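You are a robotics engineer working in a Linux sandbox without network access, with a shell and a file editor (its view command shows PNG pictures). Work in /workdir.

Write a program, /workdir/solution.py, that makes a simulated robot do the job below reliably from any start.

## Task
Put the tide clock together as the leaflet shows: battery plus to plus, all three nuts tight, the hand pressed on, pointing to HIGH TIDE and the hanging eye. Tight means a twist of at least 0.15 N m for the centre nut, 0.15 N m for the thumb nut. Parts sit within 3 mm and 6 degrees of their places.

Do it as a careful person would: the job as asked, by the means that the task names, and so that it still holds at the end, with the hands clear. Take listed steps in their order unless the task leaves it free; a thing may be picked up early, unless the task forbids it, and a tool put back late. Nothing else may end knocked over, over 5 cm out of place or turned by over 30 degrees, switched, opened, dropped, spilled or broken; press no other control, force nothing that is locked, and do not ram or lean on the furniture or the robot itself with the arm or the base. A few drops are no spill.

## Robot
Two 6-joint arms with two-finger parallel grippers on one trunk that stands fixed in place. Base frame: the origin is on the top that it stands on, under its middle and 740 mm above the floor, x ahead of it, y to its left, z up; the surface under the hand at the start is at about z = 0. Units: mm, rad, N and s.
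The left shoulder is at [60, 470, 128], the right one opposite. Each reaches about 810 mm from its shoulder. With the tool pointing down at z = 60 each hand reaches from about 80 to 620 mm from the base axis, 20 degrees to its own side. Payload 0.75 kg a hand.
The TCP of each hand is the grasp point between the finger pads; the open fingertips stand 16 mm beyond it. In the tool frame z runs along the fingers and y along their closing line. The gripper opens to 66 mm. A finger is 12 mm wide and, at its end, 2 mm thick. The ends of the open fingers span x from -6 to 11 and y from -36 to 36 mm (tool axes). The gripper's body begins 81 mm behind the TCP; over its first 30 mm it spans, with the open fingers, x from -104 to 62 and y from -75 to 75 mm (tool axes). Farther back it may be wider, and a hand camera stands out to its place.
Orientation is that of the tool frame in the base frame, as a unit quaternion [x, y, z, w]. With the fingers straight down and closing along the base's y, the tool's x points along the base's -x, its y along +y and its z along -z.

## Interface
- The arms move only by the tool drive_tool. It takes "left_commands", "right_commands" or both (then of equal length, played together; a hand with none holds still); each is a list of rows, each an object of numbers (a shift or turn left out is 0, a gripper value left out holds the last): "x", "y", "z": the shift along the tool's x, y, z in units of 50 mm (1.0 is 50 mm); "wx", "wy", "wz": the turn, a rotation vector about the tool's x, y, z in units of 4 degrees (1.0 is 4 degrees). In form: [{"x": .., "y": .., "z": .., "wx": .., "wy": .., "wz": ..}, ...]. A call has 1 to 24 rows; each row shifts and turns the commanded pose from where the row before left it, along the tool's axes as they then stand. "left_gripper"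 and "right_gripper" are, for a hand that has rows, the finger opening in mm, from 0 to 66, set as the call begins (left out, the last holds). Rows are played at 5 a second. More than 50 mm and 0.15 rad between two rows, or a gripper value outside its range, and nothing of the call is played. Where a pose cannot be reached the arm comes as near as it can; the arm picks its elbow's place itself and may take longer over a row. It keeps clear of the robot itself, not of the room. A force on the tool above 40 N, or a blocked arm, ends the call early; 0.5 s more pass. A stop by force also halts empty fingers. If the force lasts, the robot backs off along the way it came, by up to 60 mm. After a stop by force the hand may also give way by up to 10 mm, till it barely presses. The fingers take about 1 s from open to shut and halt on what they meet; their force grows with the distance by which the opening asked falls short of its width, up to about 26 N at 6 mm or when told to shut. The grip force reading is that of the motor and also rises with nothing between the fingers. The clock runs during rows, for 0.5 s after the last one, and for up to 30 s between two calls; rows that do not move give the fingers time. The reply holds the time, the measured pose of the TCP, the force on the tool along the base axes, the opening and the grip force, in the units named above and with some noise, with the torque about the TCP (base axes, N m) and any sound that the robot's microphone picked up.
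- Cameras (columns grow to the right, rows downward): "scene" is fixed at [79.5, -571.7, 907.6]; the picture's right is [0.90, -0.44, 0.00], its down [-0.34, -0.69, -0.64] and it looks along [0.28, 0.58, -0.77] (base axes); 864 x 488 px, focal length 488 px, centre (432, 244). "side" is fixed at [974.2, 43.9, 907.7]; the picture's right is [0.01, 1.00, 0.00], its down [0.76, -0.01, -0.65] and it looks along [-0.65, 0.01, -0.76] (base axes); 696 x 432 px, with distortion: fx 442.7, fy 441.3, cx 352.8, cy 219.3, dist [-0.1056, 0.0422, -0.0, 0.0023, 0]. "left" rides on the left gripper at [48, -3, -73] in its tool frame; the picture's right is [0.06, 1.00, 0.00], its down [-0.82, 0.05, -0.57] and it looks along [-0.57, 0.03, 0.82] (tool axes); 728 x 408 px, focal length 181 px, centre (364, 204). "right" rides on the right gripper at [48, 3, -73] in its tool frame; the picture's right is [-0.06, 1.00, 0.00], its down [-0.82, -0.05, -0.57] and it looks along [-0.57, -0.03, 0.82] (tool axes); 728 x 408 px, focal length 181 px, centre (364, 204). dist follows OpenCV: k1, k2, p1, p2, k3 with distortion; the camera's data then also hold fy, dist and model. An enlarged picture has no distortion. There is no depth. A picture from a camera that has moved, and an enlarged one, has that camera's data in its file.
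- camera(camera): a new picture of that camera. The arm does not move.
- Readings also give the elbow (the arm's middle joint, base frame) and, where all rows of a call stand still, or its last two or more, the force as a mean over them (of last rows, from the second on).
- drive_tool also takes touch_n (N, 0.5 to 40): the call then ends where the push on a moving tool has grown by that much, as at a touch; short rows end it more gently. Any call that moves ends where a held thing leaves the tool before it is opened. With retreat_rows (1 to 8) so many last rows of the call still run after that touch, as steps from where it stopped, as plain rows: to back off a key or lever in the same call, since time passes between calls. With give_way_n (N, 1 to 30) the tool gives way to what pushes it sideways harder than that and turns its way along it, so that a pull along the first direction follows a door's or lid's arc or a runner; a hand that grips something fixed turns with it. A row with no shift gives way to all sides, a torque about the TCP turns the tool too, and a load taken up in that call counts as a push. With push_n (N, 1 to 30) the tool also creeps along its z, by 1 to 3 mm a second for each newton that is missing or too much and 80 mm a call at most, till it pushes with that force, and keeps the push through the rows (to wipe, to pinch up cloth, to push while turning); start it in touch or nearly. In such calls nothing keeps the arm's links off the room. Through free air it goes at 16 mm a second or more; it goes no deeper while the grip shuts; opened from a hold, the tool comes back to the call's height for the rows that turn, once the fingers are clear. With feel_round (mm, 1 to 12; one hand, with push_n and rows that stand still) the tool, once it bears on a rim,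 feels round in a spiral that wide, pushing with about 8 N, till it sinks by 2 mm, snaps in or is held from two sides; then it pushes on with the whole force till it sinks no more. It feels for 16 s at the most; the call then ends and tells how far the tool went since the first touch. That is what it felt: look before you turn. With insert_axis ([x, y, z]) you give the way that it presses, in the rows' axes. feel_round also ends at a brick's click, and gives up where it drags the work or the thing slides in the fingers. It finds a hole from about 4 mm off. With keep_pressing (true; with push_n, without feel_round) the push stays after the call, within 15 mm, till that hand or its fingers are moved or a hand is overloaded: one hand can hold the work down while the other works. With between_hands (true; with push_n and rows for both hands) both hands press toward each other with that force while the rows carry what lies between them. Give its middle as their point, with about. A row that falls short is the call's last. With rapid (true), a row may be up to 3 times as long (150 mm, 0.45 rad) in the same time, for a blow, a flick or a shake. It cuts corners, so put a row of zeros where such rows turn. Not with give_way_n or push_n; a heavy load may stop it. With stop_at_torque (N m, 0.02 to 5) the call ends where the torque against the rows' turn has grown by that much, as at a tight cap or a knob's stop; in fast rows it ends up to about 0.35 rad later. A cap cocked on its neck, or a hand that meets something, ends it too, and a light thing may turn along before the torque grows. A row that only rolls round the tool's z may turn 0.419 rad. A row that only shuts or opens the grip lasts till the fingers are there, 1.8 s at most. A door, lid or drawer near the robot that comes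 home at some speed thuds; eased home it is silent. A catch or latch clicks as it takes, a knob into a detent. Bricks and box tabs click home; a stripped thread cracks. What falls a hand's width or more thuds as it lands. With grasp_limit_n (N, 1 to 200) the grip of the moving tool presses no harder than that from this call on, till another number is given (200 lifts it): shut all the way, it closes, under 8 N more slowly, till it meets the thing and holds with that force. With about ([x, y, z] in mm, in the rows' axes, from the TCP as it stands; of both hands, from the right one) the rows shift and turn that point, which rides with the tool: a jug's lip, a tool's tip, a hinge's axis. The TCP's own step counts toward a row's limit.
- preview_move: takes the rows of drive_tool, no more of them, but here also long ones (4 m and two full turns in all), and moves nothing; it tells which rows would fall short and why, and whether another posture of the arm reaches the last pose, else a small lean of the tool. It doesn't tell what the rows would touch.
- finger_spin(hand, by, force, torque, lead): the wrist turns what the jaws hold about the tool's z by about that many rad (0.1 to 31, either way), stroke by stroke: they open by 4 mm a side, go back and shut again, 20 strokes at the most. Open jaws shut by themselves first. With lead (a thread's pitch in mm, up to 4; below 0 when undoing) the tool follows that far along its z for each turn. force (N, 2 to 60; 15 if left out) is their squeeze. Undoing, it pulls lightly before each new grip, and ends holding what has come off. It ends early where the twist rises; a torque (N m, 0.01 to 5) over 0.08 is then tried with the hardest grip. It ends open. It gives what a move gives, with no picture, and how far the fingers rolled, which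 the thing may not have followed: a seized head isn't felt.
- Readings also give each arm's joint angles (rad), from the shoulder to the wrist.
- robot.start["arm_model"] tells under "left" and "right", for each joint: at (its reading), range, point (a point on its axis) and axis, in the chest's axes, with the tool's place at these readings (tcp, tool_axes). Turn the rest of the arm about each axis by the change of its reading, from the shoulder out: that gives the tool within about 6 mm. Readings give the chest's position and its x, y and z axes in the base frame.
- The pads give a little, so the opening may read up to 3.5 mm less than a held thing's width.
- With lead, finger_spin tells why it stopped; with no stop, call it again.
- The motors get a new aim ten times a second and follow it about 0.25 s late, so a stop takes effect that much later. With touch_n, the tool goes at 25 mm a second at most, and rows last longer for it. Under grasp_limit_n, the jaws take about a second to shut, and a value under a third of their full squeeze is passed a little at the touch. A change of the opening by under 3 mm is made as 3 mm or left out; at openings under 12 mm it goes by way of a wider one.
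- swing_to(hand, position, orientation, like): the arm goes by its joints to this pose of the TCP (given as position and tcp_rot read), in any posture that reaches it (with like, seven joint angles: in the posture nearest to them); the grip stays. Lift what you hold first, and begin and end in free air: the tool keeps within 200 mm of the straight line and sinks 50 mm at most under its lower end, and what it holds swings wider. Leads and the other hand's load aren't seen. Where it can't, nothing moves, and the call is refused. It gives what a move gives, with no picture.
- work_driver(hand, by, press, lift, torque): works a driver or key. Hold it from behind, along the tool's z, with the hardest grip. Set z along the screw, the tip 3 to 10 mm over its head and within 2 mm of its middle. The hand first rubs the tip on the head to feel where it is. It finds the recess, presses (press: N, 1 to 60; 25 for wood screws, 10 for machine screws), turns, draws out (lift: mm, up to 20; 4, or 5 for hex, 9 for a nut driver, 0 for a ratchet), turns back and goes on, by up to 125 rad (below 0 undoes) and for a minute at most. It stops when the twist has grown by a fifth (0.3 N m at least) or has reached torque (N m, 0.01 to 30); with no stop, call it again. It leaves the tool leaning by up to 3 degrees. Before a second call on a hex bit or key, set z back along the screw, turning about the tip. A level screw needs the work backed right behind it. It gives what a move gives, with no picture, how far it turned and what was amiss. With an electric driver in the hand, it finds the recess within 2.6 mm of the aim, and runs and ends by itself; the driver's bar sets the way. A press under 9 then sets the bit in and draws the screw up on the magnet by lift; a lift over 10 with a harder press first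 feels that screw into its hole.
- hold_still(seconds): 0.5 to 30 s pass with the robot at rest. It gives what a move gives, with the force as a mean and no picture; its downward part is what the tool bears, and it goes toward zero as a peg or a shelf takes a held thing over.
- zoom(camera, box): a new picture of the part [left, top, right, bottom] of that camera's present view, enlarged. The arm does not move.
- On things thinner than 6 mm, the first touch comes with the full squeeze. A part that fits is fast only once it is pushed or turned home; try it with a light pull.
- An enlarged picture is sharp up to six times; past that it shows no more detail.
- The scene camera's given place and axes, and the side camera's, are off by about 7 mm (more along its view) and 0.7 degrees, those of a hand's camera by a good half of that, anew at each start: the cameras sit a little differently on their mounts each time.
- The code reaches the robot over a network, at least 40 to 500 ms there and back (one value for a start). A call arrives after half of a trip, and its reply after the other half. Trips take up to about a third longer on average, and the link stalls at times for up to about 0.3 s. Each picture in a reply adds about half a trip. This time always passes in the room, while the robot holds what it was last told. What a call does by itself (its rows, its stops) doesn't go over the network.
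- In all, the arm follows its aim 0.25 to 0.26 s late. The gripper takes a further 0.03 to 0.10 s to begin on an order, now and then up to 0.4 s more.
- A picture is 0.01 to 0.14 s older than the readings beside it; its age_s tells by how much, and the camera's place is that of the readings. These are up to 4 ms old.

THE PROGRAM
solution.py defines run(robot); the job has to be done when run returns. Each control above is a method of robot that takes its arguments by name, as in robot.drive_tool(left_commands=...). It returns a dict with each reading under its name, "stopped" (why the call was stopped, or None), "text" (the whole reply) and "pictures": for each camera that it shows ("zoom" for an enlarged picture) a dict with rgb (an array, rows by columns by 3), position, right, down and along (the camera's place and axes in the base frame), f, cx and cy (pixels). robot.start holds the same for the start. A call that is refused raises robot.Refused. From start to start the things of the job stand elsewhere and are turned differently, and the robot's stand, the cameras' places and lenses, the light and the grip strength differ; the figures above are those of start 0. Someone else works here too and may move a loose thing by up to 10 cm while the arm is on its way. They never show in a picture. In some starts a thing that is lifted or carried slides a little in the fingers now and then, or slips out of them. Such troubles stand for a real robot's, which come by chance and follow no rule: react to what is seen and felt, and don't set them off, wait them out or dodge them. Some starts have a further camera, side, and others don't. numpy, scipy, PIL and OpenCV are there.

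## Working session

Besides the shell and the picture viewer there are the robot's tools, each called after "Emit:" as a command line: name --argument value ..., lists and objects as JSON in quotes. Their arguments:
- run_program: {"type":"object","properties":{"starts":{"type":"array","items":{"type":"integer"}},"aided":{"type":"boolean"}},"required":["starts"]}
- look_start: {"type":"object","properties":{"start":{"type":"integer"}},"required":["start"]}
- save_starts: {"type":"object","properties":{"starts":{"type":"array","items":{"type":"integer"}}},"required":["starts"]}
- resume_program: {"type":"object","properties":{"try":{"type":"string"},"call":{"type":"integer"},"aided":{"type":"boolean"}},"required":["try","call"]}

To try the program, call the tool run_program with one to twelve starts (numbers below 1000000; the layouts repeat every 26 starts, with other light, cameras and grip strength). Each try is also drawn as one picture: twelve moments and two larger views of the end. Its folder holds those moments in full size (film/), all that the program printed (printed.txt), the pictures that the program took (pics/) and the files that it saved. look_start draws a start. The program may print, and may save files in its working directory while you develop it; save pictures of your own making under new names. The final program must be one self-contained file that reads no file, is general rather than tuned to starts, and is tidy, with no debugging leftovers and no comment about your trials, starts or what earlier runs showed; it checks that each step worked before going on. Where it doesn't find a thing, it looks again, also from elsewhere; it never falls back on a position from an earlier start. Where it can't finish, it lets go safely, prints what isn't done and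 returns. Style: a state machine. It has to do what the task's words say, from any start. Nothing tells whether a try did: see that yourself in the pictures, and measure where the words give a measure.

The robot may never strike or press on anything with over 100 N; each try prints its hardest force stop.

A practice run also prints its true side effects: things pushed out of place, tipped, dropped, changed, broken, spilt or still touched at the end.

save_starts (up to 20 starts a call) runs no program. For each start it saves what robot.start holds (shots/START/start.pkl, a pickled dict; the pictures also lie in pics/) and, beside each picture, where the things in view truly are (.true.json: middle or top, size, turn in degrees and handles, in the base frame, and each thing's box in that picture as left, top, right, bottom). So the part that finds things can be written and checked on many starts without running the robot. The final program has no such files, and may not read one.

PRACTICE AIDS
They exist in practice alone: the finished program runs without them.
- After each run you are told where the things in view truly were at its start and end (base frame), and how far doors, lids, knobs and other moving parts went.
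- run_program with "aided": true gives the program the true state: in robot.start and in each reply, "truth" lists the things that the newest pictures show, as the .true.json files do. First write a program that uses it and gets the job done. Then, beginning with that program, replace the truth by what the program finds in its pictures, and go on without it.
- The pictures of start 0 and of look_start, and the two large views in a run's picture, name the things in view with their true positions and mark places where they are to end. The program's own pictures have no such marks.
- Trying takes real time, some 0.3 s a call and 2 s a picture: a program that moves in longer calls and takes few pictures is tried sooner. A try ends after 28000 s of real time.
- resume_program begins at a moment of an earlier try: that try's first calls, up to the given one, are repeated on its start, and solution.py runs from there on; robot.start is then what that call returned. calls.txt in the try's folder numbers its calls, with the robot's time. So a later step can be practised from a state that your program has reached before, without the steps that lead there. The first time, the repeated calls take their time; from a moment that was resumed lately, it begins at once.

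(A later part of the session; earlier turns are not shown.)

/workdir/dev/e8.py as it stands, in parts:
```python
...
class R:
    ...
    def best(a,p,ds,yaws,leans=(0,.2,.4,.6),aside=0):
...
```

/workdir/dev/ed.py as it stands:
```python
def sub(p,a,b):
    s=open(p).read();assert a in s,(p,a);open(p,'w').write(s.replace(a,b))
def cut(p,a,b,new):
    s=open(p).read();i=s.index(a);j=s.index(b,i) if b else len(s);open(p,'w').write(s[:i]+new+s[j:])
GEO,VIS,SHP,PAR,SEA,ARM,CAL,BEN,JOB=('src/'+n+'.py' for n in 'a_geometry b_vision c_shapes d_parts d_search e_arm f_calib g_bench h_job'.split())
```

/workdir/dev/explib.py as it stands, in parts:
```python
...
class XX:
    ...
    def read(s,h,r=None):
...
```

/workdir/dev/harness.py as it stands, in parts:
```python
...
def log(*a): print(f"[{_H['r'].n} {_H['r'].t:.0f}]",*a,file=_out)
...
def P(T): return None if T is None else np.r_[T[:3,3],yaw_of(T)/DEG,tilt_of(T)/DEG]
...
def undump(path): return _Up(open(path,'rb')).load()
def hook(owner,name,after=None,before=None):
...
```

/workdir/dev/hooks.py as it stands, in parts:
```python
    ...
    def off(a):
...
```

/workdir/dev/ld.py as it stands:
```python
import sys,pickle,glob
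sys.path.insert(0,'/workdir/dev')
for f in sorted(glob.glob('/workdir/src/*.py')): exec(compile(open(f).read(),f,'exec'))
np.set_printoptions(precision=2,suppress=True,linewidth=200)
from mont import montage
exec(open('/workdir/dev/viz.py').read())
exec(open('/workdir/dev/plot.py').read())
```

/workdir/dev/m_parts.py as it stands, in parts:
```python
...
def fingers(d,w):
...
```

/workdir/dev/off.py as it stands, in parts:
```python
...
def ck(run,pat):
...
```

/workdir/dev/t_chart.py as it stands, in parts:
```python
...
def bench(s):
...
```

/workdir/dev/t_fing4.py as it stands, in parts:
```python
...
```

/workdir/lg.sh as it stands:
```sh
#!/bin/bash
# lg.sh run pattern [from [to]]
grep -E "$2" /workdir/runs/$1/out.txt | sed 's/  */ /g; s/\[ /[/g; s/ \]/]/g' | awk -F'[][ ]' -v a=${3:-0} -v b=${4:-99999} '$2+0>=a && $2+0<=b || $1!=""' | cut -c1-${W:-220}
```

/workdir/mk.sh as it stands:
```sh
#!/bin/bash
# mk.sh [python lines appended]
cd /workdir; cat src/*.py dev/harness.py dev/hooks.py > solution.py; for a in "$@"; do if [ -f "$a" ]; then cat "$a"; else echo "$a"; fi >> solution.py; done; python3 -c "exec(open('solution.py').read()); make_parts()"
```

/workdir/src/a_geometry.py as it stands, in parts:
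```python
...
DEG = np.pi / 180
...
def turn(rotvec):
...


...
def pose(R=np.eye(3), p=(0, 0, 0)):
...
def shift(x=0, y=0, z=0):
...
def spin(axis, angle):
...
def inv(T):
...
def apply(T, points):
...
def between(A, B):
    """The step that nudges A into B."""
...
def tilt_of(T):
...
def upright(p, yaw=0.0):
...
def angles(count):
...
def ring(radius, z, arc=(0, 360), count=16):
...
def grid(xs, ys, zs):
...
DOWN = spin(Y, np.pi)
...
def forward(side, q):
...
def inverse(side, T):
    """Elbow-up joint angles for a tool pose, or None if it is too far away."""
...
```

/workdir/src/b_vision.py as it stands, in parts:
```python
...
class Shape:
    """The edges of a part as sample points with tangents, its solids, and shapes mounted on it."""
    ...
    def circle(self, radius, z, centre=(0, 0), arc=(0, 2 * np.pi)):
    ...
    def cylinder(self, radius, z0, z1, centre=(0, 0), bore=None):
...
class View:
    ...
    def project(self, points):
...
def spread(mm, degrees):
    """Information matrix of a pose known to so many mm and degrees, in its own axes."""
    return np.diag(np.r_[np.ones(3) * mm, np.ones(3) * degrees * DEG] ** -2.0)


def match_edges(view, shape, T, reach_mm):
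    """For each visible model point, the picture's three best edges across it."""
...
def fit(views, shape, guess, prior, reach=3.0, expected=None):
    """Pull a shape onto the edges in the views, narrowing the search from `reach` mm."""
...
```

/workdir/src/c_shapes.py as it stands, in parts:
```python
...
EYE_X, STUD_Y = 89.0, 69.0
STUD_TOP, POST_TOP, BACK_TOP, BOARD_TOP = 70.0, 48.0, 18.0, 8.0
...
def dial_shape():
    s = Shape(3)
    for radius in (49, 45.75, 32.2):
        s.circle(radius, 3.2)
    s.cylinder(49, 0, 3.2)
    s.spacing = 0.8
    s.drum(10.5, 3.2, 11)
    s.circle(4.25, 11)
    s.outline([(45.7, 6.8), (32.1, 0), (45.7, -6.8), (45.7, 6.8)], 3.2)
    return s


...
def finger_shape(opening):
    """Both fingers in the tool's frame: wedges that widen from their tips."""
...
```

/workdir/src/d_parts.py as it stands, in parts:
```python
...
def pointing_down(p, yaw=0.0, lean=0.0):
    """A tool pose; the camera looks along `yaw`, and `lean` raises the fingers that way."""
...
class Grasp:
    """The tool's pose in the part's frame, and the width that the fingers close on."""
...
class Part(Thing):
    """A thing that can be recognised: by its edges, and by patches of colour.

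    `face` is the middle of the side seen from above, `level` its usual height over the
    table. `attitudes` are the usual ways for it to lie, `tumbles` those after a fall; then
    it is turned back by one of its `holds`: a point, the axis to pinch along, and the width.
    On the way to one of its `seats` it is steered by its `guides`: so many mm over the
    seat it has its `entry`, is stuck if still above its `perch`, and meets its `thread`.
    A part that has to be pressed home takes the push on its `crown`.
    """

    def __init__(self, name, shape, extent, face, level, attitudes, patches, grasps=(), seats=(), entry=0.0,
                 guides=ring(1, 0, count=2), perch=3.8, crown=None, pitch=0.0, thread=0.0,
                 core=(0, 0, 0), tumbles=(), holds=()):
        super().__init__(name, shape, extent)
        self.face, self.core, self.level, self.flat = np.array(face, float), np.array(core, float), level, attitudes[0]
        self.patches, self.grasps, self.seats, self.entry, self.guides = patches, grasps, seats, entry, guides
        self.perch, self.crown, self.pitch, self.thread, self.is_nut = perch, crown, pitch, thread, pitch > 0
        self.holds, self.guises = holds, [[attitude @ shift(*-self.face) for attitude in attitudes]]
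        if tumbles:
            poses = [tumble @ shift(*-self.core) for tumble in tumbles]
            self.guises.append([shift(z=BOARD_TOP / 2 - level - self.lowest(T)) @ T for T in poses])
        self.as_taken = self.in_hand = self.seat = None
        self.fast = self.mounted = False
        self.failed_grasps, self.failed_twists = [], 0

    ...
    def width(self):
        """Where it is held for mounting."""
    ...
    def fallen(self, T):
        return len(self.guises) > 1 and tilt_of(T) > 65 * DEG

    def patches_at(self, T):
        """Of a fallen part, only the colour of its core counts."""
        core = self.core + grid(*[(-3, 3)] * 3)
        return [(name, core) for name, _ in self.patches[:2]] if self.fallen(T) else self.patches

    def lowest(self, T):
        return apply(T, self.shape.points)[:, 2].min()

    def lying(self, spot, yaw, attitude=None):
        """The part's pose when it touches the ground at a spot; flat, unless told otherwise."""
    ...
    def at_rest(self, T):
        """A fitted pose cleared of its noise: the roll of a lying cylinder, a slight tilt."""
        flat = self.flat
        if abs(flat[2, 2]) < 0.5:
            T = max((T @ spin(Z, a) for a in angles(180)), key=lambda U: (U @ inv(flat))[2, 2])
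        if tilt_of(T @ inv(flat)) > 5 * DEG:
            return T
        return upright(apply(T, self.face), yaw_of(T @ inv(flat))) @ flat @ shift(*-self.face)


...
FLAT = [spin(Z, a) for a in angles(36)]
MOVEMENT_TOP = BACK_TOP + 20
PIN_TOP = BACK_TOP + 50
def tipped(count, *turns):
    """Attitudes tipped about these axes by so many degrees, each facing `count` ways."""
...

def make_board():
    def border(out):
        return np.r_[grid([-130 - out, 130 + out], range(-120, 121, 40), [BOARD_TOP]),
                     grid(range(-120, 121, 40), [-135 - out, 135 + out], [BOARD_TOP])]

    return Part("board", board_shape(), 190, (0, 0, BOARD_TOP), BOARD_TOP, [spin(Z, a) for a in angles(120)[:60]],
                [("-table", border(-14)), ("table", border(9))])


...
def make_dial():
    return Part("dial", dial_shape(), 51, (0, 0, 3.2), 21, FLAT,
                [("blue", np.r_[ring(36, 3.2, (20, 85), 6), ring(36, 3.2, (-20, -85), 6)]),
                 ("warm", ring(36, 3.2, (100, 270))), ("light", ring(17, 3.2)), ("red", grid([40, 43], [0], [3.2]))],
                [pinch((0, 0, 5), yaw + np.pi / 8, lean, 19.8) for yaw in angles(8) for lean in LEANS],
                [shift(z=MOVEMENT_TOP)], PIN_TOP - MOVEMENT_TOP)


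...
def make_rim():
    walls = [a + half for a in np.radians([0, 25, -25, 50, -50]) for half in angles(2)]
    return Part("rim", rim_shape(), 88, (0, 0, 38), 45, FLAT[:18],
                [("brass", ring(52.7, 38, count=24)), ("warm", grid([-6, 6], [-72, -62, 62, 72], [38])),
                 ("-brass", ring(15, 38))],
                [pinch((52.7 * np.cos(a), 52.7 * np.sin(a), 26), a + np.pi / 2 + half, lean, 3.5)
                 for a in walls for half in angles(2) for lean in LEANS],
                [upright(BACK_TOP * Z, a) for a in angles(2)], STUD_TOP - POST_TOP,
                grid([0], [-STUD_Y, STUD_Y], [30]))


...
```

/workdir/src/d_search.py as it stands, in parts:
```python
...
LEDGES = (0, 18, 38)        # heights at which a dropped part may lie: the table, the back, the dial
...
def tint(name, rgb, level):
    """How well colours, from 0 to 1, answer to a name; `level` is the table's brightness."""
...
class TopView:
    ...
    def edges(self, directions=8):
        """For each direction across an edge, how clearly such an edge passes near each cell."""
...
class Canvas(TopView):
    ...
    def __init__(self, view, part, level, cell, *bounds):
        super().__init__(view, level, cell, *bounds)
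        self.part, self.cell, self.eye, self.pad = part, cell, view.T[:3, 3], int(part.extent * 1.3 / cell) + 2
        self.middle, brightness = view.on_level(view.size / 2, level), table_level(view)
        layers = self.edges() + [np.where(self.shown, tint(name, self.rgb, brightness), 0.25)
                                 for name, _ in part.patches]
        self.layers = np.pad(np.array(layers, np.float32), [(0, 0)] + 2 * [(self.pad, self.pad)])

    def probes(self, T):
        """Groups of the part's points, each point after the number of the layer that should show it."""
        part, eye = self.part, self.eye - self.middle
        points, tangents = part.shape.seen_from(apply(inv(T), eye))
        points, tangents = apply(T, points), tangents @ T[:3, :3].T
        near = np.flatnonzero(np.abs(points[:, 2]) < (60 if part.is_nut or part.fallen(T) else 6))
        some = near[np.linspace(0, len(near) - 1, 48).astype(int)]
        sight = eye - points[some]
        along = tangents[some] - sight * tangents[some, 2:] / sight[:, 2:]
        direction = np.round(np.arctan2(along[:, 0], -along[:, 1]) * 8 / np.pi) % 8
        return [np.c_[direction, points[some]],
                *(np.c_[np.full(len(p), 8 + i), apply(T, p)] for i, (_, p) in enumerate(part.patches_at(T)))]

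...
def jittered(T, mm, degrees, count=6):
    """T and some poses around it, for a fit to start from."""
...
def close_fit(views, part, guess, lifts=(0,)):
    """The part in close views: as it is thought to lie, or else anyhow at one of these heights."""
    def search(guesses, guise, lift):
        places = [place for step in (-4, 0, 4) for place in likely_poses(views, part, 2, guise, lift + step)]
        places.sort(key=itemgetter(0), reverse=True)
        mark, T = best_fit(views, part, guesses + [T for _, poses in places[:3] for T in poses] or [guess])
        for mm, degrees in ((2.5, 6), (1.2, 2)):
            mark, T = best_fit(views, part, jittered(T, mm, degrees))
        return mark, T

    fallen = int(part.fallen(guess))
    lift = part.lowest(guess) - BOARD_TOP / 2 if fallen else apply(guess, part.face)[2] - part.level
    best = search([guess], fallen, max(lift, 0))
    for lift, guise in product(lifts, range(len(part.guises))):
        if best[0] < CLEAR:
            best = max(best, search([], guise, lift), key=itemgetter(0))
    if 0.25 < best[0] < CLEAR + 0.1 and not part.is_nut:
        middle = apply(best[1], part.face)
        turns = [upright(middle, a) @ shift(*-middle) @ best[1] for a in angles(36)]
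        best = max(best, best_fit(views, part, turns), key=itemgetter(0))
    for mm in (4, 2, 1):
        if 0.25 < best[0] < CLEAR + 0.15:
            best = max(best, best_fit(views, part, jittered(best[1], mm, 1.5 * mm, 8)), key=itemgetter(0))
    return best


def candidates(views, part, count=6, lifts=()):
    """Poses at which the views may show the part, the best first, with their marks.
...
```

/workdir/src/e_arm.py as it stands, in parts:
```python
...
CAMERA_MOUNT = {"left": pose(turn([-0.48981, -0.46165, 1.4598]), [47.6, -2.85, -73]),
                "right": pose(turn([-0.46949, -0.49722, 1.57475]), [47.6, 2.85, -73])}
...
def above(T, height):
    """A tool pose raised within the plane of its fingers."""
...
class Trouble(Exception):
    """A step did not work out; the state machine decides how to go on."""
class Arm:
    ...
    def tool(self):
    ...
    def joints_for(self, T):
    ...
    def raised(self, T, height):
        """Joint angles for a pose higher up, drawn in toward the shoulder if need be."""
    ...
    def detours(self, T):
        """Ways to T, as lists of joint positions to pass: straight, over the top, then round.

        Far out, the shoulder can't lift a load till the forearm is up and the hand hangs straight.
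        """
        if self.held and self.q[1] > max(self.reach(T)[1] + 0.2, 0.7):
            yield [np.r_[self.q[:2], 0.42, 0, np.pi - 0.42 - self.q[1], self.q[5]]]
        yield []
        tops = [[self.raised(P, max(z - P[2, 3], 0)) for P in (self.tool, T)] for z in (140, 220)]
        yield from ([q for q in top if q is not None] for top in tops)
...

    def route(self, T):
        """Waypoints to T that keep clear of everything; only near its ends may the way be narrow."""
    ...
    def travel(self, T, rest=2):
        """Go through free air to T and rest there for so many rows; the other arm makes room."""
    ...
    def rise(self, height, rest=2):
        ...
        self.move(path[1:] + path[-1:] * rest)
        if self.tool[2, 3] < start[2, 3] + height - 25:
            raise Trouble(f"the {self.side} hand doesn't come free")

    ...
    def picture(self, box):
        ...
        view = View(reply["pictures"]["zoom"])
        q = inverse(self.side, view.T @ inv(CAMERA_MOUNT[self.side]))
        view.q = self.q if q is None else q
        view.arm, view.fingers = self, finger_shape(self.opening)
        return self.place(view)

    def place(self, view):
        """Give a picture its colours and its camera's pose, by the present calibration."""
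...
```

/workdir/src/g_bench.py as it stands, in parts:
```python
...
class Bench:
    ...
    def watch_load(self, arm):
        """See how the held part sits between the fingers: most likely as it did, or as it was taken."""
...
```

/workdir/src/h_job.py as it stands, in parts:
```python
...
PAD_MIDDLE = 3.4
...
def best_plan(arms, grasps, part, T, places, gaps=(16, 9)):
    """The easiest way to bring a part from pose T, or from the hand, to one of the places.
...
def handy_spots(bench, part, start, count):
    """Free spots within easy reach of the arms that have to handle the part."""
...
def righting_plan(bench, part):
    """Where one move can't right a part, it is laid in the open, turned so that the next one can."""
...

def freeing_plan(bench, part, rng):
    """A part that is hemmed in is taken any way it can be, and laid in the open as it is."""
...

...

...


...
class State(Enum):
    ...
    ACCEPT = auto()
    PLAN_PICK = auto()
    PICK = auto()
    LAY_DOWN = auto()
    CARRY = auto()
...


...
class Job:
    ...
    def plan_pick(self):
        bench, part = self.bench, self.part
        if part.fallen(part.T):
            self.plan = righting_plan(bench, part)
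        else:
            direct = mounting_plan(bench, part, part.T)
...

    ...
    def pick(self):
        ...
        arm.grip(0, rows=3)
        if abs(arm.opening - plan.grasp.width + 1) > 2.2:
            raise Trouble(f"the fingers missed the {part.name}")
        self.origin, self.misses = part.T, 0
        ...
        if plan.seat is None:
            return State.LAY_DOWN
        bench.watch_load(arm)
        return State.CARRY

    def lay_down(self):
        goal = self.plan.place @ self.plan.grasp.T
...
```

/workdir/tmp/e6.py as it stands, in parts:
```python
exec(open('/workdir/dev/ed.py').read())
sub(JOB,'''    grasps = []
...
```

```bash
cd /workdir; python3 dev/t_fing4.py | grep -E "^(159|162|163) "; cat > dev/t_fing5.py <<'E'
exec(open('/workdir/dev/off.py').read())
for d in sorted(glob.glob('runs/045_start*')):
  for side in('left','right'):
    A=[];B=[]
    fs=sorted(glob.glob(d+'/d/*_load.pkl')+glob.glob(d+'/d/*_gl.pkl')+glob.glob(d+'/d/*_insp.pkl'))
    for f in fs[::max(1,len(fs)//70)]:
        V=undump(f)[0];v=V[-1]
        if v.arm.side==side:
            T=forward(side,v.arm.q);U=forward(side,v.q);A.append(np.c_[T[:3,:3],np.eye(3)[:,:2]]);B.append((U-T)[:3,3])
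    if len(A)<6: continue
    A=np.concatenate(A);B=np.concatenate(B);x=np.linalg.lstsq(A,B,rcond=None)[0]
    print(d[5:],side,len(B)//3,'tool',x[:3],'base',x[3:],'res',(A@x-B).reshape(-1,3).std(0))
E
python3 dev/t_fing5.py
```

```text
159 [ 0.62  0.13 -0.21] [-0.02  0.02  0.03] 180.8 [-0.03 -0.16 -0.1 ] [0.01 0.02 0.06] 180.8
162 [ 1.25 -0.52  0.93] [-0.01  0.06  0.04] 180.8 [ 0.01 -0.15  0.25] [ 0.01  0.1  -0.05] 180.8
163 [-2.11  0.11  2.23] [ 0.01 -0.03 -0.07] 180.8 [ 0.14 -0.24  0.27] [ 0.1  -0.   -0.09] 180.8
045_start156 left 78 tool [ 0.18 -0.03 -0.2 ] base [ 0.26 -0.8 ] res [0.14 0.15 0.16]
045_start157 left 81 tool [ 0.1   0.03 -0.15] base [0.5  0.17] res [0.15 0.16 0.16]
045_start157 right 29 tool [ 0.16 -0.02  0.11] base [-0.01 -0.13] res [0.17 0.14 0.17]
045_start158 left 104 tool [ 0.11  0.05 -0.15] base [ 0.07 -0.51] res [0.15 0.14 0.16]
045_start158 right 11 tool [ 0.13 -0.02  0.09] base [-0.1   0.27] res [0.18 0.11 0.17]
045_start159 left 103 tool [ 0.08 -0.01 -0.16] base [-0.76  0.12] res [0.15 0.18 0.16]
045_start159 right 11 tool [ 0.1  -0.11  0.2 ] base [0.21 0.09] res [0.14 0.15 0.13]
045_start160 left 51 tool [ 0.12 -0.08 -0.12] base [-0.66  0.24] res [0.16 0.15 0.19]
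045_start160 right 22 tool [ 0.29 -0.06  0.09] base [0.26 0.24] res [0.1  0.15 0.17]
045_start161 left 108 tool [ 0.12 -0.03 -0.18] base [-0.4  -0.63] res [0.18 0.16 0.17]
045_start161 right 9 tool [ 0.18 -0.08  0.17] base [0.02 0.23] res [0.15 0.13 0.2 ]
045_start162 left 114 tool [ 1.58 -0.11  0.94] base [ 0.56 -0.17] res [0.17 0.13 0.18]
045_start162 right 10 tool [ 0.24 -0.12  0.09] base [-0.17 -0.09] res [0.06 0.15 0.19]
045_start163 left 80 tool [-1.77  0.17  2.54] base [ 0.63 -0.01] res [0.14 0.13 0.15]
045_start165 left 76 tool [ 0.14 -0.01 -0.13] base [0.47 0.65] res [0.18 0.13 0.23]
045_start165 right 27 tool [ 0.14 -0.02  0.23] base [ 0.21 -0.18] res [0.15 0.16 0.16]
045_start166 left 111 tool [ 0.17 -0.04 -0.12] base [0.5  0.42] res [0.18 0.18 0.21]
045_start166 right 16 tool [ 0.17 -0.15  0.26] base [-0.28 -0.28] res [0.2  0.14 0.15]
045_start167 left 101 tool [ 0.11 -0.01 -0.15] base [ 0.56 -0.19] res [0.16 0.17 0.17]
045_start167 right 13 tool [ 0.04 -0.03  0.18] base [-0.19 -0.17] res [0.21 0.12 0.32]
045_start174 left 99 tool [ 0.13  0.01 -0.14] base [ 0.13 -0.48] res [0.15 0.14 0.14]
045_start174 right 26 tool [ 0.12 -0.01  0.13] base [-0.23  0.08] res [0.15 0.16 0.17]
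```

```bash
cd /workdir; cat > dev/t_fing6.py <<'E'
exec(open('/workdir/dev/off.py').read())
R={}
for d in sorted(glob.glob('runs/045_start*'))[:8]:
    side='left';A=[];B=[];K=[];W=[]
    fs=sorted(glob.glob(d+'/d/*_load.pkl')+glob.glob(d+'/d/*_gl.pkl')+glob.glob(d+'/d/*_insp.pkl')+glob.glob(d+'/d/*_bs.pkl'))
    for f in fs[:200]:
        V=undump(f)[0];v=V[-1]
        if v.arm.side==side:
            T=forward(side,v.arm.q);U=forward(side,v.q);A.append(np.c_[T[:3,:3],np.eye(3)[:,:2]]);B.append((U-T)[:3,3]);K.append(f.split('_')[-1]);W.append(between(T,U)[3:]/DEG)
    A=np.concatenate(A);B=np.concatenate(B);x=np.linalg.lstsq(A,B,rcond=None)[0]
    for k,r,w in zip(K,(B-A@x).reshape(-1,3),W): R.setdefault(k,[]).append(np.r_[r,w])
for k,r in R.items(): r=np.array(r);print(k,len(r),'mean',r.mean(0),'std',r.std(0),'max',abs(r).max(0))
E
python3 dev/t_fing6.py
```

```text
insp.pkl 330 mean [ 0.01 -0.02  0.04 -0.03 -0.04 -0.  ] std [0.14 0.15 0.16 0.05 0.06 0.07] max [0.62 0.47 0.64 0.16 0.19 0.35]
gl.pkl 203 mean [ 0.01 -0.01  0.04 -0.01 -0.03 -0.19] std [0.17 0.16 0.18 0.05 0.05 0.21] max [0.56 0.45 0.62 0.18 0.19 0.75]
load.pkl 288 mean [ 0.02 -0.    0.03 -0.01 -0.03 -0.03] std [0.16 0.14 0.17 0.05 0.05 0.06] max [0.57 0.37 0.67 0.15 0.21 0.17]
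bs.pkl 152 mean [-0.07  0.06 -0.18 -0.01 -0.03 -0.03] std [0.23 0.21 0.39 0.06 0.06 0.07] max [0.71 0.61 1.26 0.19 0.2  0.17]
```

```bash
cd /workdir; for s in 156 157 158 159 160 163; do d=runs/045_start$s; echo $s $(stat -c %y $d/ck/0_SURVEY_.pkl | cut -c12-19) $(stat -c %y $d/v/$(ls $d/v | tail -1) | cut -c12-19) $(tail -1 $d/printed.txt) $(grep cpu $d/out.txt | tail -1 | awk '{print $NF}'); done; W=150 ./lg.sh 045_start160 'inspect|plan|TROUBLE|load' 150 230; W=150 ./lg.sh 045_start167 'inspect|plan|TROUBLE|load' 130 180; cat dev/lay.py
```

```text
156 16:06:48 17:19:54 calls 836 t 2722 END dial 1432
157 16:07:41 17:01:37 calls 810 t 1946 END None 347
158 16:06:48 16:57:22 calls 778 t 1708 END None 341
159 16:07:11 17:04:07 calls 853 t 2165 END None 391
160 16:06:48 17:10:07 calls 1140 t 2509 END None 444
163 16:07:41 17:50:40 calls 1886 t 4062 END None 872
[152 359] inspect dial [385.07 342.63 20.4 0.19 0.] marks [0.93] []
[152 359] plan dial direct 0.1 left lean 0 35.8 [298.06 102.3 38.34 0.08 0.]
[159 378] TROUBLE the left arm was stopped: stopped in row 9 (left hand): the held thing left the tool; the commanded pose is now the measured one
[168 389] inspect back [298. 102.43 0.81 0.04 0.] marks [0.75] []
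[172 404] inspect dial [384.71 342.16 20.58 -0.14 0.] marks [0.94] []
[172 404] plan dial direct 0.14 left lean 0 35.8 [298. 102.43 38.81 0.04 0.]
[180 424] load dial 0.97 change [-1.02 -1.35 -0.21 0.01 -0.24 -0.] vs plan [-0.98 -0.1 -0.22 -0.59 -0.17 -0.25] w 18.5
[182 429] load dial 0.95 change [0. 0. 0.02 -0.02 0.08 0.] vs plan [-0.99 -0.07 -0.23 -0.52 -0.15 -0.25] w 18.5
[184 433] TROUBLE the left arm was stopped: stopped in row 12 (left hand): the held thing left the tool; the commanded pose is now the measured one
[193 444] inspect back [298.05 102.4 0.5 0.13 0.] marks [0.49] []
[197 468] inspect dial [297.56 101.96 38.22 -0.4 0.] marks [0.91] [] off [-0.49 -0.44 -0.27 0. 0. -0.53] []
[203 492] inspect centre nut [328.63 -27.74 7.02 97.92 48.91] marks [0.75] []
[203 492] plan centre nut relay 1.7 right lean 0 37.9 [299.88 -81.59 14.46 52.92 48.91]
[224 538] inspect centre nut [299.69 -82.32 8.73 0.18 0.] marks [0.87] []
[224 538] plan centre nut relay 0.09 right lean 0 37.9 [226. -92. 8. 0.18 0.]
[136 336] load movement 0.62 change [-0.03 1.45 -0.67 -0.41 -0.95 0.07] vs plan [-0.63 -0.01 -0.29 -0.41 0.97 -0.23] w 42.8
[139 345] load movement 0.67 change [0.85 0.04 -4.41 0.26 -2.81 -0.01] vs plan [-0.97 0.1 3.82 -0.14 3.78 -0.23] w 42.8
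[147 367] TROUBLE the left arm was stopped: stopped in row 11 (left hand): the held thing left the tool; the commanded pose is now the measured one
[156 381] inspect back [290.66 85.5 0.26 -4.46 0.] marks [0.67] []
[160 401] inspect movement [289.91 85.51 18.43 -4.22 0.] marks [0.61] [] off [-0.75 -0.05 0.16 0. 0. 0.24] []
[164 420] inspect dial [380.02 338.51 20.72 -2.51 0.] marks [0.94] []
[164 420] plan dial direct 0.17 left lean 0 35.8 [290.66 85.5 38.26 -4.46 0.]
[173 442] load dial 0.96 change [-0.49 -0.36 -0.29 0.23 -0.22 0.27] vs plan [0.2 -0.06 -0.52 -0.39 -0.18 -0.37] w 18.7
[175 447] load dial 0.96 change [-0.02 -0. -0.04 0.05 -0.01 0.04] vs plan [0.21 -0.09 -0.48 -0.44 -0.17 -0.4] w 18.7
exec(open('/workdir/dev/ld.py').read())
import json,time,types
cv2.setNumThreads(1)
def truths(s):
    T={}
    for f in glob.glob(f'/workdir/shots/{s}/pics/*.true.json'):
        for t in json.load(open(f))['things']: T[(t['name'],tuple(t.get('centre',[0])))]=t
    return list(T.values())
def layout(s):
    rob=types.SimpleNamespace(start=pickle.load(open(f'/workdir/shots/{s}/start.pkl','rb')))
    b=Bench(rob);tr=truths(s);g=lambda n:[t for t in tr if t['name'].endswith(n)]
    up=lambda t,z=0:upright((*t['centre'][:2],z),(t['yaw']+90)*DEG)
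    b.back.T=up(g('back')[0])@shift(-8.5)
    t=(g('leaflet')+[dict(centre=[600,b.back.T[1,3],0],yaw=-90)])[0];b.leaflet.T=up(t)@shift(-87.5)
    for bo,t in zip(b.boards,g('board')): bo.T=up(t)
    ba,mo,di,cn,ha,ri,t1,t2=b.parts
    def put(p,t,dx,dz):
        p.T=up(t,t['centre'][2])@shift(-dx,0,-dz)
    for p,n,k,dx,dz in((mo,'movement',0,9,24.5),(di,'dial',0,0,5.5),(cn,'centre nut',0,0,5.5),(ha,'hand',0,12,5.5),(ri,'rim',0,0,19),(t1,'thumb nut',0,0,6.5),(t2,'thumb nut',1,0,6.5)):
        if len(g(n))>k: put(p,g(n)[k],dx,dz)
    if g('battery'): t=g('battery')[0];ba.T=upright(t['centre'],t['yaw']*DEG)@ba.flat
    def free_spots(radius):
        P=grid(range(-30,700,16),range(-620,740,16),[0]);ok=(P[:,0]<680-radius)&(P[:,0]>-20+radius)&(abs(P[:,1]-60)<660-radius)
        for t in b.things:
            if t.T is None: continue
            if t in b.boards:
                d=t.shape.distance(apply(inv(t.T),P-[0,0,1]));L=apply(inv(t.T),P)
                e=np.maximum(abs(L[:,0])-130,abs(L[:,1])-135);ok&=(e>radius)|(e<-radius-8);P[e<0,2]=8
            else: ok&=np.min([t.shape.distance(apply(inv(t.T),P*[1,1,0]+h*Z)) for h in(3,10,22)],axis=0)>radius
        return P[ok]
    b.free_spots=free_spots
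    return b
def mount(b,p):
    p.T=b.back.T@p.seats[0];b.set_mounted(p,True)
def plan_for(b,p):
    j=Job.__new__(Job);j.bench,j.part,j.visits,j.state=b,p,Counter(),State.PLAN_PICK
    try: j.plan_pick()
    except Trouble: pass
    return j.plan
def desc(pl): return f"{pl.cost:.1f}"+(f"{pl.arm.side[0]}{'' if pl.seat is not None else 'R'}{round(pl.grasp.lean/DEG) or ''}" if pl.arm else '')
```

```bash
cd /workdir; cat > /tmp/e.py <<'E'
exec(open('/workdir/dev/ed.py').read())
sub(ARM,'''        q = inverse(self.side, view.T @ inv(CAMERA_MOUNT[self.side]))
        view.q = self.q if q is None else q
        view.arm, view.fingers = self, finger_shape(self.opening)
        return self.place(view)
''','''        view.q, view.arm, view.fingers = self.joints_in(view), self, finger_shape(self.opening)
        return self.place(view)

    def joints_in(self, view):
        """The joints as they stood for a picture; they may have crept since they were read.

        The camera's given place tells, but for a fixed offset in the tool's frame and one in the base's.
        """
        given = view.T @ inv(CAMERA_MOUNT[self.side])
        rates = np.c_[given[:3, :3], np.eye(3)]
        self.offset_sums += rates.T @ np.c_[rates, (given - forward(self.side, self.q))[:3, 3]]
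        offset = rates @ np.linalg.solve(self.offset_sums[:, :6], self.offset_sums[:, 6])
        q = inverse(self.side, shift(*-offset) @ given)
        return self.q if q is None else q
''')
sub(ARM,'''np.ones(3)

    # ---- where it is''','''np.ones(3)
        self.offset_sums = 0.01 * np.eye(6, 7)

    # ---- where it is''')
E
python3 /tmp/e.py; cat > dev/t_under.py <<'E'
exec(open('/workdir/dev/off.py').read())
ls=sorted(glob.glob('runs/045_start156/d/*_insp.pkl'));V=[]
for f in ls:
    n=int(f.split('/')[-1].split('_')[0])
    if n in(192,233,202): V+=undump(f)[0]
for v in V: v.screens=v.screens[:1]
def shp(z2=None,r=None):
    s=Shape(3);s.circle(49,0);s.cylinder(49,0,z2 or 1.5)
    if z2: s.circle(49,z2)
    s.spacing=.8
    if r: s.circle(r,0)
    return s
G=upright((388,184,18))@DOWN
f=max((fit(V,shp(),T,spread(10,15),6) for T in jittered(G,4,10,30)),key=lambda f:f.count);T=f.T
print(P(T),f.share,T[:3,2])
for r in (4.2,4.6,5,5.4,5.8): 
    s=Shape(.8);s.circle(r,0);g=fit(V,s,T,spread(.05,.05),.4);print('r',r,g.share)
for z in (1,1.5,2,2.5,3,3.5):
    s=Shape(3);s.circle(49,z);s.cylinder(49,0,z);g=fit(V,s,T,spread(.05,.05),.4);print('z',z,g.share,g.count)
ims=[]
for v in V[-2:]:
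    im=cv2.resize(v.rgb[...,::-1],None,fx=3,fy=3,interpolation=cv2.INTER_CUBIC)
    for Q,c in((ring(49,0,count=60),(0,255,0)),(ring(49,3.2,count=60),(255,0,255)),(ring(5.4,0,count=12),(0,255,0))):
        for u in v.project(apply(T,Q)): cv2.circle(im,(int(u[0]*3+1),int(u[1]*3+1)),2,c,-1)
    ims.append(im[:800,1450:])
cv2.imwrite('tmp/m.png',np.hstack(ims))
E
python3 dev/t_under.py
```

```text
[394.77 186.44  18.65  85.32 171.43] 0.9844559585492227 [-0.1  -0.11 -0.99]
r 4.2 0.4322916666666667
r 4.6 0.3148148148148148
r 5 0.2606837606837607
r 5.4 0.6428571428571429
r 5.8 0.44814814814814813
z 1 0.6979166666666666 134
z 1.5 0.5934065934065934 108
z 2 0.6292134831460674 112
z 2.5 0.6514285714285715 114
z 3 0.7586206896551724 132
z 3.5 0.6878612716763006 119
```

View /workdir/tmp/m.png

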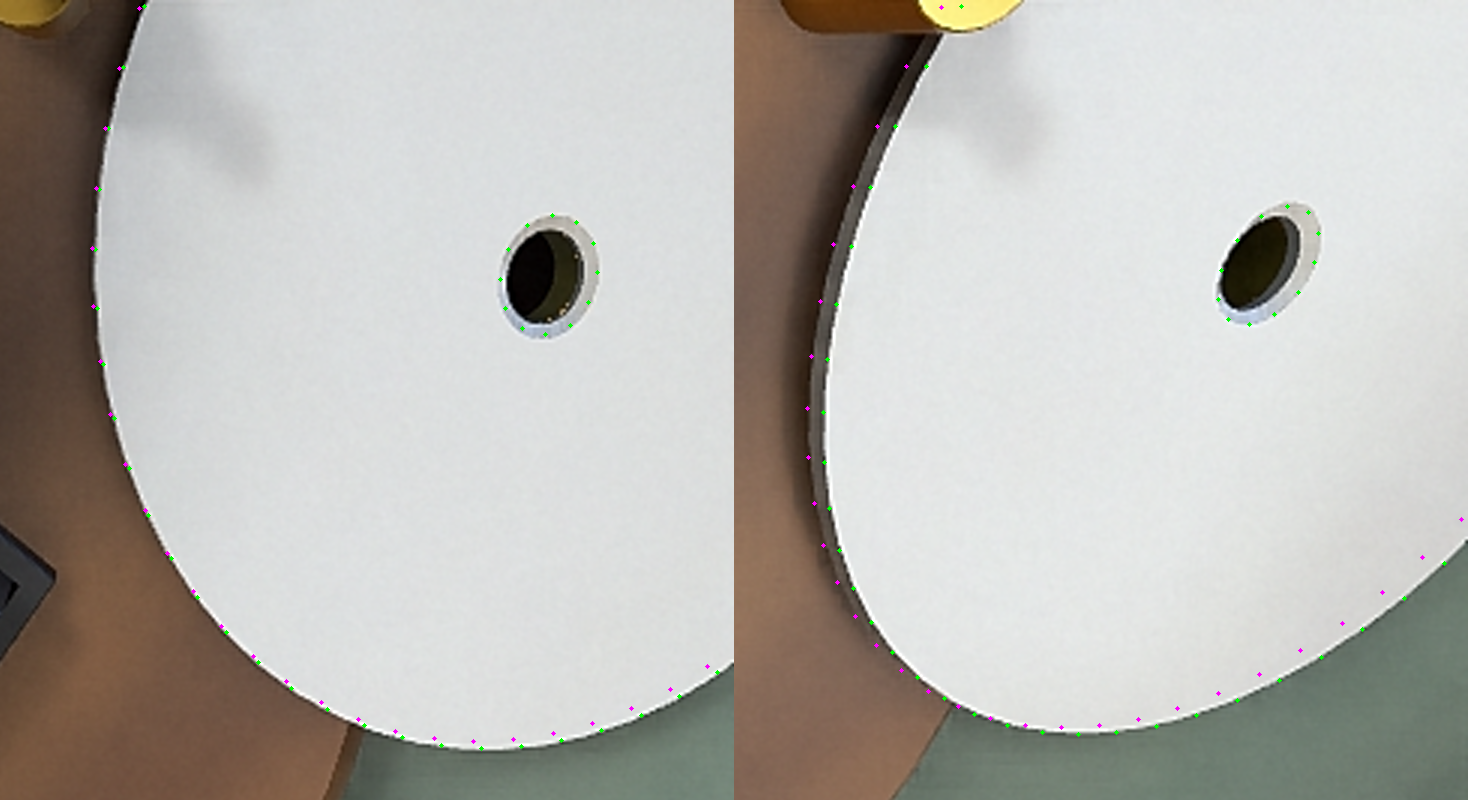

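```bash
cd /workdir; cp -r src tmp/src_045; cat > /tmp/e.py <<'E'
exec(open('/workdir/dev/ed.py').read())
sub(SHP,'''    s.cylinder(49, 0, 3.2)
    s.spacing = 0.8
''','''    s.circle(49, 0)
    s.cylinder(49, 0, 3.2)
    s.spacing = 0.8
    s.circle(5.45, 0)
''')
sub(PAR,'''it is turned back by one of its `holds`: a point, the axis to pinch along, and the width.
''','''it is turned back by one of its `holds`: a point, the axis to pinch along, and the width.
    Fallen, it is known by the colour of its `core`, or by the patches on its `underside`.
''')
sub(PAR,'''core=(0, 0, 0), tumbles=(), holds=()):''','''core=(0, 0, 0), underside=(), tumbles=(), holds=()):''')
sub(PAR,'''        self.holds, self.guises = holds,''','''        self.underside = underside or [(name, core + grid(*[(-3, 3)] * 3)) for name, _ in patches[:2]]
        self.holds, self.guises = holds,''')
cut(PAR,'''    def patches_at(self, T):''','''    def lowest''','''    def slant(self, T):
        return tilt_of(T @ inv(self.flat))

    def patches_at(self, T):
        return self.underside if self.fallen(T) else self.patches

''')
sub(PAR,'''        if tilt_of(T @ inv(flat)) > 5 * DEG:''','''        if self.slant(T) > 5 * DEG:''')
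sub(PAR,'''def make_board():''','''def leaning(yaws):
    """Attitudes of a wide part that has come down on the table, or with one side on something."""
    return [T @ U for T in tipped(1, (Y, 0)) + tipped(8, (Y, 18), (Y, 36)) for U in yaws]


def make_board():''')
sub(PAR,'''                [shift(z=MOVEMENT_TOP)], PIN_TOP - MOVEMENT_TOP)''','''                [shift(z=MOVEMENT_TOP)], PIN_TOP - MOVEMENT_TOP,
                underside=[("light", ring(20, 0)), ("light", ring(39, 0)), ("grey", ring(39, 0))],
                tumbles=leaning(FLAT[::3]) + [DOWN] + tipped(8, (Y, 168), (Y, 150)))''')
sub(PAR,'''                grid([0], [-STUD_Y, STUD_Y], [30]))''','''                grid([0], [-STUD_Y, STUD_Y], [30]), tumbles=leaning(FLAT[:18:2]))''')
sub(SEA,'''        layers = self.edges() + [np.where(self.shown, tint(name, self.rgb, brightness), 0.25)
                                 for name, _ in part.patches]
''','''        self.tints = list(dict(part.patches + part.underside))
        layers = self.edges() + [np.where(self.shown, tint(name, self.rgb, brightness), 0.25) for name in self.tints]
''')
sub(SEA,'''(60 if part.is_nut or part.fallen(T) else 6))''','''(60 if part.is_nut or part.lowest(T) < -40 or part.slant(T) > 0 else 6))''')
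sub(SEA,'''part.lowest(T) < -40 or part.slant(T) > 0''','''part.slant(T) > 5 * DEG''')
sub(SEA,'''        return [np.c_[direction, points[some]],
                *(np.c_[np.full(len(p), 8 + i), apply(T, p)] for i, (_, p) in enumerate(part.patches_at(T)))]''',
'''        return [np.c_[direction, points[some]],
                *(np.c_[np.full(len(p), 8 + self.tints.index(name)), apply(T, p)] for name, p in part.patches_at(T))]''')
sub(SEA,'''        middle = apply(best[1], part.face)
        turns = [upright(middle, a) @ shift(*-middle) @ best[1] for a in angles(36)]
''','''        T = best[1]
        middle, up = apply(T, part.face), Z if part.fallen(T) else (T @ inv(part.flat))[:3, 2]
        turns = [pose(turn(up * a), middle) @ shift(*-middle) @ T for a in angles(36)]
''')
sub(ARM,'''tops = [[self.raised(P, max(z - P[2, 3], 0)) for P in (self.tool, T)] for z in (140, 220)]''',
'''tops = [[self.raised(shift(z=max(z - P[2, 3], 0)) @ P, 0) for P in (self.tool, T)] for z in (140, 220)]''')
sub(ARM,'''if self.tool[2, 3] < start[2, 3] + height - 25:''','''if self.tool[2, 3] < above(start, height)[2, 3] - 25:''')
sub(JOB,'''def freeing_plan(''','''def by_edge(way, angle=0.0, depth=9.0, over=0.0):
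    """The grasp of the overturned dial's edge, one finger above it and one under it, at an angle to it."""
    astride = DOWN @ pointing_down((-49, 0, -1.6), 0, np.pi / 2 - angle) @ shift(-over)
    grasp = Grasp(astride @ spin(Z, way * np.pi / 2) @ shift(-PAD_MIDDLE, 0, depth - 16), 3.2)
    grasp.cost = 4 * angle - depth / 2 + 6
    return grasp


def scooping_plan(bench, dial):
    """An overturned dial looks the same all round: the plan's place is its pose, turned to suit the grasp."""
    grasps = [by_edge(way, angle * DEG, depth, 7.5)
              for way, angle, depth in product((1, -1), (20, 30, 40, 50), (12, 9.5, 7, 5.5))]
    poses = [dial.T @ spin(Z, yaw) for yaw in angles(24)]
    return min((best_plan(bench.arms, grasps, dial, T, [T], [19]) for T in poses), key=lambda plan: plan.cost)


def freeing_plan(''')
sub(JOB,'''    PICK = auto()
    LAY_DOWN''','''    PICK = auto()
    TURN_OVER = auto()
    LAY_DOWN''')
sub(JOB,'''        if part.fallen(part.T):
            self.plan = righting_plan(bench, part)
''','''        if part is bench.dial and part.fallen(part.T):
            self.plan = scooping_plan(bench, part)
            part.T = self.plan.place if self.plan.arm else part.T
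        elif part.fallen(part.T):
            self.plan = righting_plan(bench, part)
''')
sub(JOB,'''        if abs(arm.opening - plan.grasp.width + 1) > 2.2:
''','''        scooped = part is bench.dial and part.fallen(part.T)
        if abs(arm.opening - plan.grasp.width + 1) > (12 if scooped else 2.2):
''')
sub(JOB,'''            return State.LAY_DOWN
        bench.watch_load(arm)
        return State.CARRY

''','''            return State.TURN_OVER if scooped else State.LAY_DOWN
        bench.watch_load(arm)
        return State.CARRY

    def turn_over(self):
        """Lifted by its edge, the dial swings into line with the fingers. It is put down aslant, face up."""
        dial, arm, grasp = self.part, self.arm, by_edge(np.sign(self.plan.grasp.T[2, 1]))
        dial.in_hand = inv(grasp.T)
        arm.travel(shift(z=50) @ arm.tool)
        if not 1 < arm.opening < 5:
            raise Trouble("the fingers lost the dial")
        places = [dial.lying(spot, yaw, spin(Y, -30 * DEG))
                  for spot in handy_spots(self.bench, dial, arm.tool[:3, 3], 12) for yaw in angles(12)]
        plan = best_plan([arm], [grasp], dial, None, places)
        if plan.arm is None:
            raise Trouble("there is no room to turn the dial over")
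        self.plan = plan
        return State.LAY_DOWN

''')
E
python3 /tmp/e.py; cat > dev/t_flip.py <<'E'
exec(open('/workdir/dev/off.py').read())
job=ck('045_start156','194_LOCATE');b=job.bench;b.dial.shape=dial_shape();d=b.dial
for way in(1,-1): print(way,np.sign(by_edge(way,.7,9,7.5).T[2,1]),np.sign(by_edge(way).T[2,1]))
for n in (192,196,202,233):
    V,name,g,T=undump(f'runs/045_start156/d/{n}_insp.pkl')
    for v in V: v.screens=v.screens[:1]+[(b.back.shape,b.back.T,1.5)]
    t=time.time()
    if n==192:
        for v in V: print('cand',[(round(m,2),P(T)) for m,T in candidates([v],d,5,(0,))],time.time()-t)
        g=candidates([V[0]],d,5,(0,))[0][1]
    m,T=close_fit(V,d,g,LEDGES);print(n,m,P(T),time.time()-t)
    if n==192: d.T=T
t=time.time();pl=scooping_plan(b,d);print(pl.cost,pl.arm and pl.arm.side,time.time()-t)
U=pl.place@pl.grasp.T;print(U,pl.arm.joints_for(U),pl.grasp.cost,pl.opening)
arm=pl.arm;g=by_edge(np.sign(pl.grasp.T[2,1]));d.T=None
places=[d.lying(s,y,spin(Y,-30*DEG)) for s in handy_spots(b,d,U[:3,3],12) for y in angles(12)]
p2=best_plan([arm],[g],d,None,places);W=p2.place@g.T;print(p2.cost,W,arm.joints_for(W),time.time()-t)
arm.q=arm.joints_for(shift(z=50)@above(U,60));arm.held=d;d.in_hand=inv(g.T);arm.opening=2
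print(arm.route(above(W,60)))
E
python3 dev/t_flip.py
```

```text
1 -1.0 -1.0
-1 1.0 1.0Traceback (most recent call last):
  File "/workdir/dev/t_flip.py", line 9, in <module>
    for v in V: print('cand',[(round(m,2),P(T)) for m,T in candidates([v],d,5,(0,))],time.time()-t)
                                                           ~~~~~~~~~~^^^^^^^^^^^^^^
  File "/workdir/src/d_search.py", line 212, in candidates
    places = [(*place, view) for view in views for place in likely_poses([view], part, 4, guise, lift)]
                                                            ~~~~~~~~~~~~^^^^^^^^^^^^^^^^^^^^^^^^^^^^^^
  File "/workdir/src/d_search.py", line 131, in likely_poses
    blocks = first.tiles(9, 1) if first.shown.sum() < 12000 * len(views) else first.promising(poses)
                                                                              ~~~~~~~~~~~~~~~^^^^^^^
  File "/workdir/src/d_search.py", line 118, in promising
    blend = [rng.choice(np.concatenate(group), 64) for group in zip(*map(self.probes, poses))]
                                                                ~~~^^^^^^^^^^^^^^^^^^^^^^^^^^
  File "/workdir/src/d_search.py", line 87, in probes
    some = near[np.linspace(0, len(near) - 1, 48).astype(int)]
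           ~~~~^^^^^^^^^^^^^^^^^^^^^^^^^^^^^^^^^^^^^^^^^^^^^^^
IndexError: index 0 is out of bounds for axis 0 with size 0
```

```bash
cd /workdir; cat > /tmp/e.py <<'E'
exec(open('/workdir/dev/ed.py').read())
cut(PAR,'''    `face` is the middle''','''    On the way to one''','''    `face` is the middle of the side seen from above, `level` its usual height over the
    table. `attitudes` are the usual ways for it to lie, `slants` and `tumbles` those after a fall.
    Tumbled over, it is known by the colour of its `core` or by the patches on its `underside`,
    and turned back by one of its `holds`: a point, the axis to pinch along, and the width.
''')
sub(PAR,'''underside=(), tumbles=(), holds=()):''','''underside=(), slants=(), tumbles=(), holds=()):''')
cut(PAR,'''        self.holds, self.guises = holds,''','''        self.as_taken''','''        self.holds, self.can_fall = holds, bool(tumbles)
        self.guises = [[attitude @ shift(*-self.face) for attitude in attitudes]]
        for others in filter(None, (tumbles, slants)):
            poses = [attitude @ shift(*-self.core) for attitude in others]
            self.guises.append([shift(z=BOARD_TOP / 2 - level - self.lowest(T)) @ T for T in poses])
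''')
sub(PAR,'return len(self.guises) > 1 and','return self.can_fall and')
sub(PAR,'tumbles=leaning(FLAT[::3]) + [DOWN]','slants=leaning(FLAT[::3]), tumbles=[DOWN]')
sub(PAR,'tumbles=leaning(FLAT[:18:2])','slants=leaning(FLAT[:18:2])')
sub(SEA,'''        near = np.flatnonzero(np.abs(points[:, 2]) < (60 if part.is_nut or part.slant(T) > 5 * DEG else 6))
''','''        level = not part.is_nut and part.slant(T) < 5 * DEG
        near = np.flatnonzero(np.abs(points[:, 2] - apply(T, part.face)[2]) < (6 if level else 60))
''')
sub(JOB,'by_edge(np.sign(','by_edge(-np.sign(')
sub('dev/t_flip.py','g=by_edge(np.sign(','g=by_edge(-np.sign(')
E
python3 /tmp/e.py; python3 dev/t_flip.py
```

```text
1 -1.0 -1.0
-1 1.0 1.0
cand [(np.float64(0.78), array([ 394.88,  186.48,   18.52, -166.84,  171.57])), (np.float64(0.03), array([365.79, 165.96,  18.43, 179.87,  19.83])), (np.float64(0.03), array([ 377.94,  187.48,   20.32, -149.37,   20.95])), (np.float64(0.02), array([437.43, 219.48,  32.37,  62.04,  36.67])), (np.float64(0.02), array([388.07, 209.66,  33.33, 150.6 ,  35.84]))] 1.8451342582702637
cand [(np.float64(0.81), array([394.9 , 186.68,  18.43, 147.45, 171.41])), (np.float64(0.06), array([242.24,  91.68,  17.68, 170.6 ,   1.07])), (np.float64(0.03), array([ 254.88,  120.11,   19.98, -179.89,   16.72]))] 3.707712411880493
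192 0.7611111111111111 [ 394.87  186.52   18.7  -128.13  171.37] 7.319272041320801
196 0.9004739336492891 [ 395.04  186.56   18.31 -163.12  171.65] 7.1073033809661865
202 0.8441558441558441 [ 395.06  186.5    18.2  -130.11  171.54] 8.742063045501709
233 0.8247863247863247 [ 394.7   186.46   18.81 -169.62  171.28] 8.83779788017273
7.098525143984157 left 1.213991403579712
[[  0.21   0.7    0.68 348.81]
 [  0.97  -0.05  -0.24 194.21]
 [ -0.13   0.71  -0.69  29.12]
 [  0.     0.     0.     1.  ]] [-0.98  0.15  2.38  1.77  0.47 -0.89] 2.792526803190927 22.2
2.1455494552903236 [[  0.5    0.43  -0.75 122.99]
 [  0.87  -0.25   0.43 136.41]
 [  0.    -0.87  -0.5   53.87]
 [  0.     0.     0.     1.  ]] [-1.1   0.65  1.55 -0.53  1.88  1.11] 1.8690516948699951
[array([-1.11, -0.22,  2.33,  0.99,  0.65, -0.1 ]), array([-1.11, -0.32,  1.87, -0.02,  1.6 , -0.1 ]), array([-1.04, -0.32,  1.87, -0.02,  1.6 ,  1.01]), array([-1.04,  0.59,  1.33, -0.54,  2.15,  1.01]), array([-1.05,  0.72,  1.28, -0.53,  2.07,  1.06])]
```

```bash
cd /workdir; grep -n "def by_edge" -A22 src/h_job.py | head -30; sed -n 186,196p runs/045_start156/calls.txt; cat > tmp/x.py <<'E'
RESUME='/workdir/runs/045_start156/ck/194_LOCATE_dial.pkl'
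def EXPERIMENT(job):
    job.bench.dial.shape=dial_shape()
    def shot(r,a,*x,**k):
        if _H['job'].part.name=='dial' and _sys._getframe(2).f_code.co_name in('pick','turn_over','lay_down','withdraw','set_down'):
            a.picture(np.array([120,0,608,408]));log('shot',_sys._getframe(2).f_code.co_name,a.opening,a.force)
    for nm in('grip','lower','rise','travel','sink'): hook(Arm,nm,shot)
STOP=lambda job: job.bench.dial.mounted or _H['r'].n>300 or job.visits[State.RECOVER,job.part]>3
E
./mk.sh tmp/x.py
```

```text
136:def by_edge(way, angle=0.0, depth=9.0, over=0.0):
137-    """The grasp of the overturned dial's edge, one finger above it and one under it, at an angle to it."""
138-    astride = DOWN @ pointing_down((-49, 0, -1.6), 0, np.pi / 2 - angle) @ shift(-over)
139-    grasp = Grasp(astride @ spin(Z, way * np.pi / 2) @ shift(-PAD_MIDDLE, 0, depth - 16), 3.2)
140-    grasp.cost = 4 * angle - depth / 2 + 6
141-    return grasp
142-
143-
144-def scooping_plan(bench, dial):
145-    """An overturned dial looks the same all round: the plan's place is its pose, turned to suit the grasp."""
146-    grasps = [by_edge(way, angle * DEG, depth, 7.5)
147-              for way, angle, depth in product((1, -1), (20, 30, 40, 50), (12, 9.5, 7, 5.5))]
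148-    poses = [dial.T @ spin(Z, yaw) for yaw in angles(24)]
149-    return min((best_plan(bench.arms, grasps, dial, T, [T], [19]) for T in poses), key=lambda plan: plan.cost)
150-
151-
152-def freeing_plan(bench, part, rng):
153-    """A part that is hemmed in is taken any way it can be, and laid in the open as it is."""
154-    holds = [*part.holds, *((apply(g.T, (PAD_MIDDLE, 0, 14)), g.T[:3, 1], g.width) for g in part.grasps if not g.lean)]
155-    grasps = list(part.grasps)
156-    for odd in rng.triangular(-1, 0, 1, (1000, 5)):
157-        lean, ahead, deeper, cant, skew = odd * (60 * DEG, 4, 4, 20 * DEG, 12 * DEG)
158-        jog = shift(ahead, 0, deeper + 2) @ spin(X, cant) @ spin(Z, skew)
186 461.7 s zoom
187 463.2 s zoom
188 465.4 s drive_tool
189 467.2 s drive_tool
190 468.3 s swing_to
191 470.8 s drive_tool
192 471.1 s zoom
193 473.6 s drive_tool
194 473.8 s zoom
195 481.6 s drive_tool
196 481.9 s zoom
```

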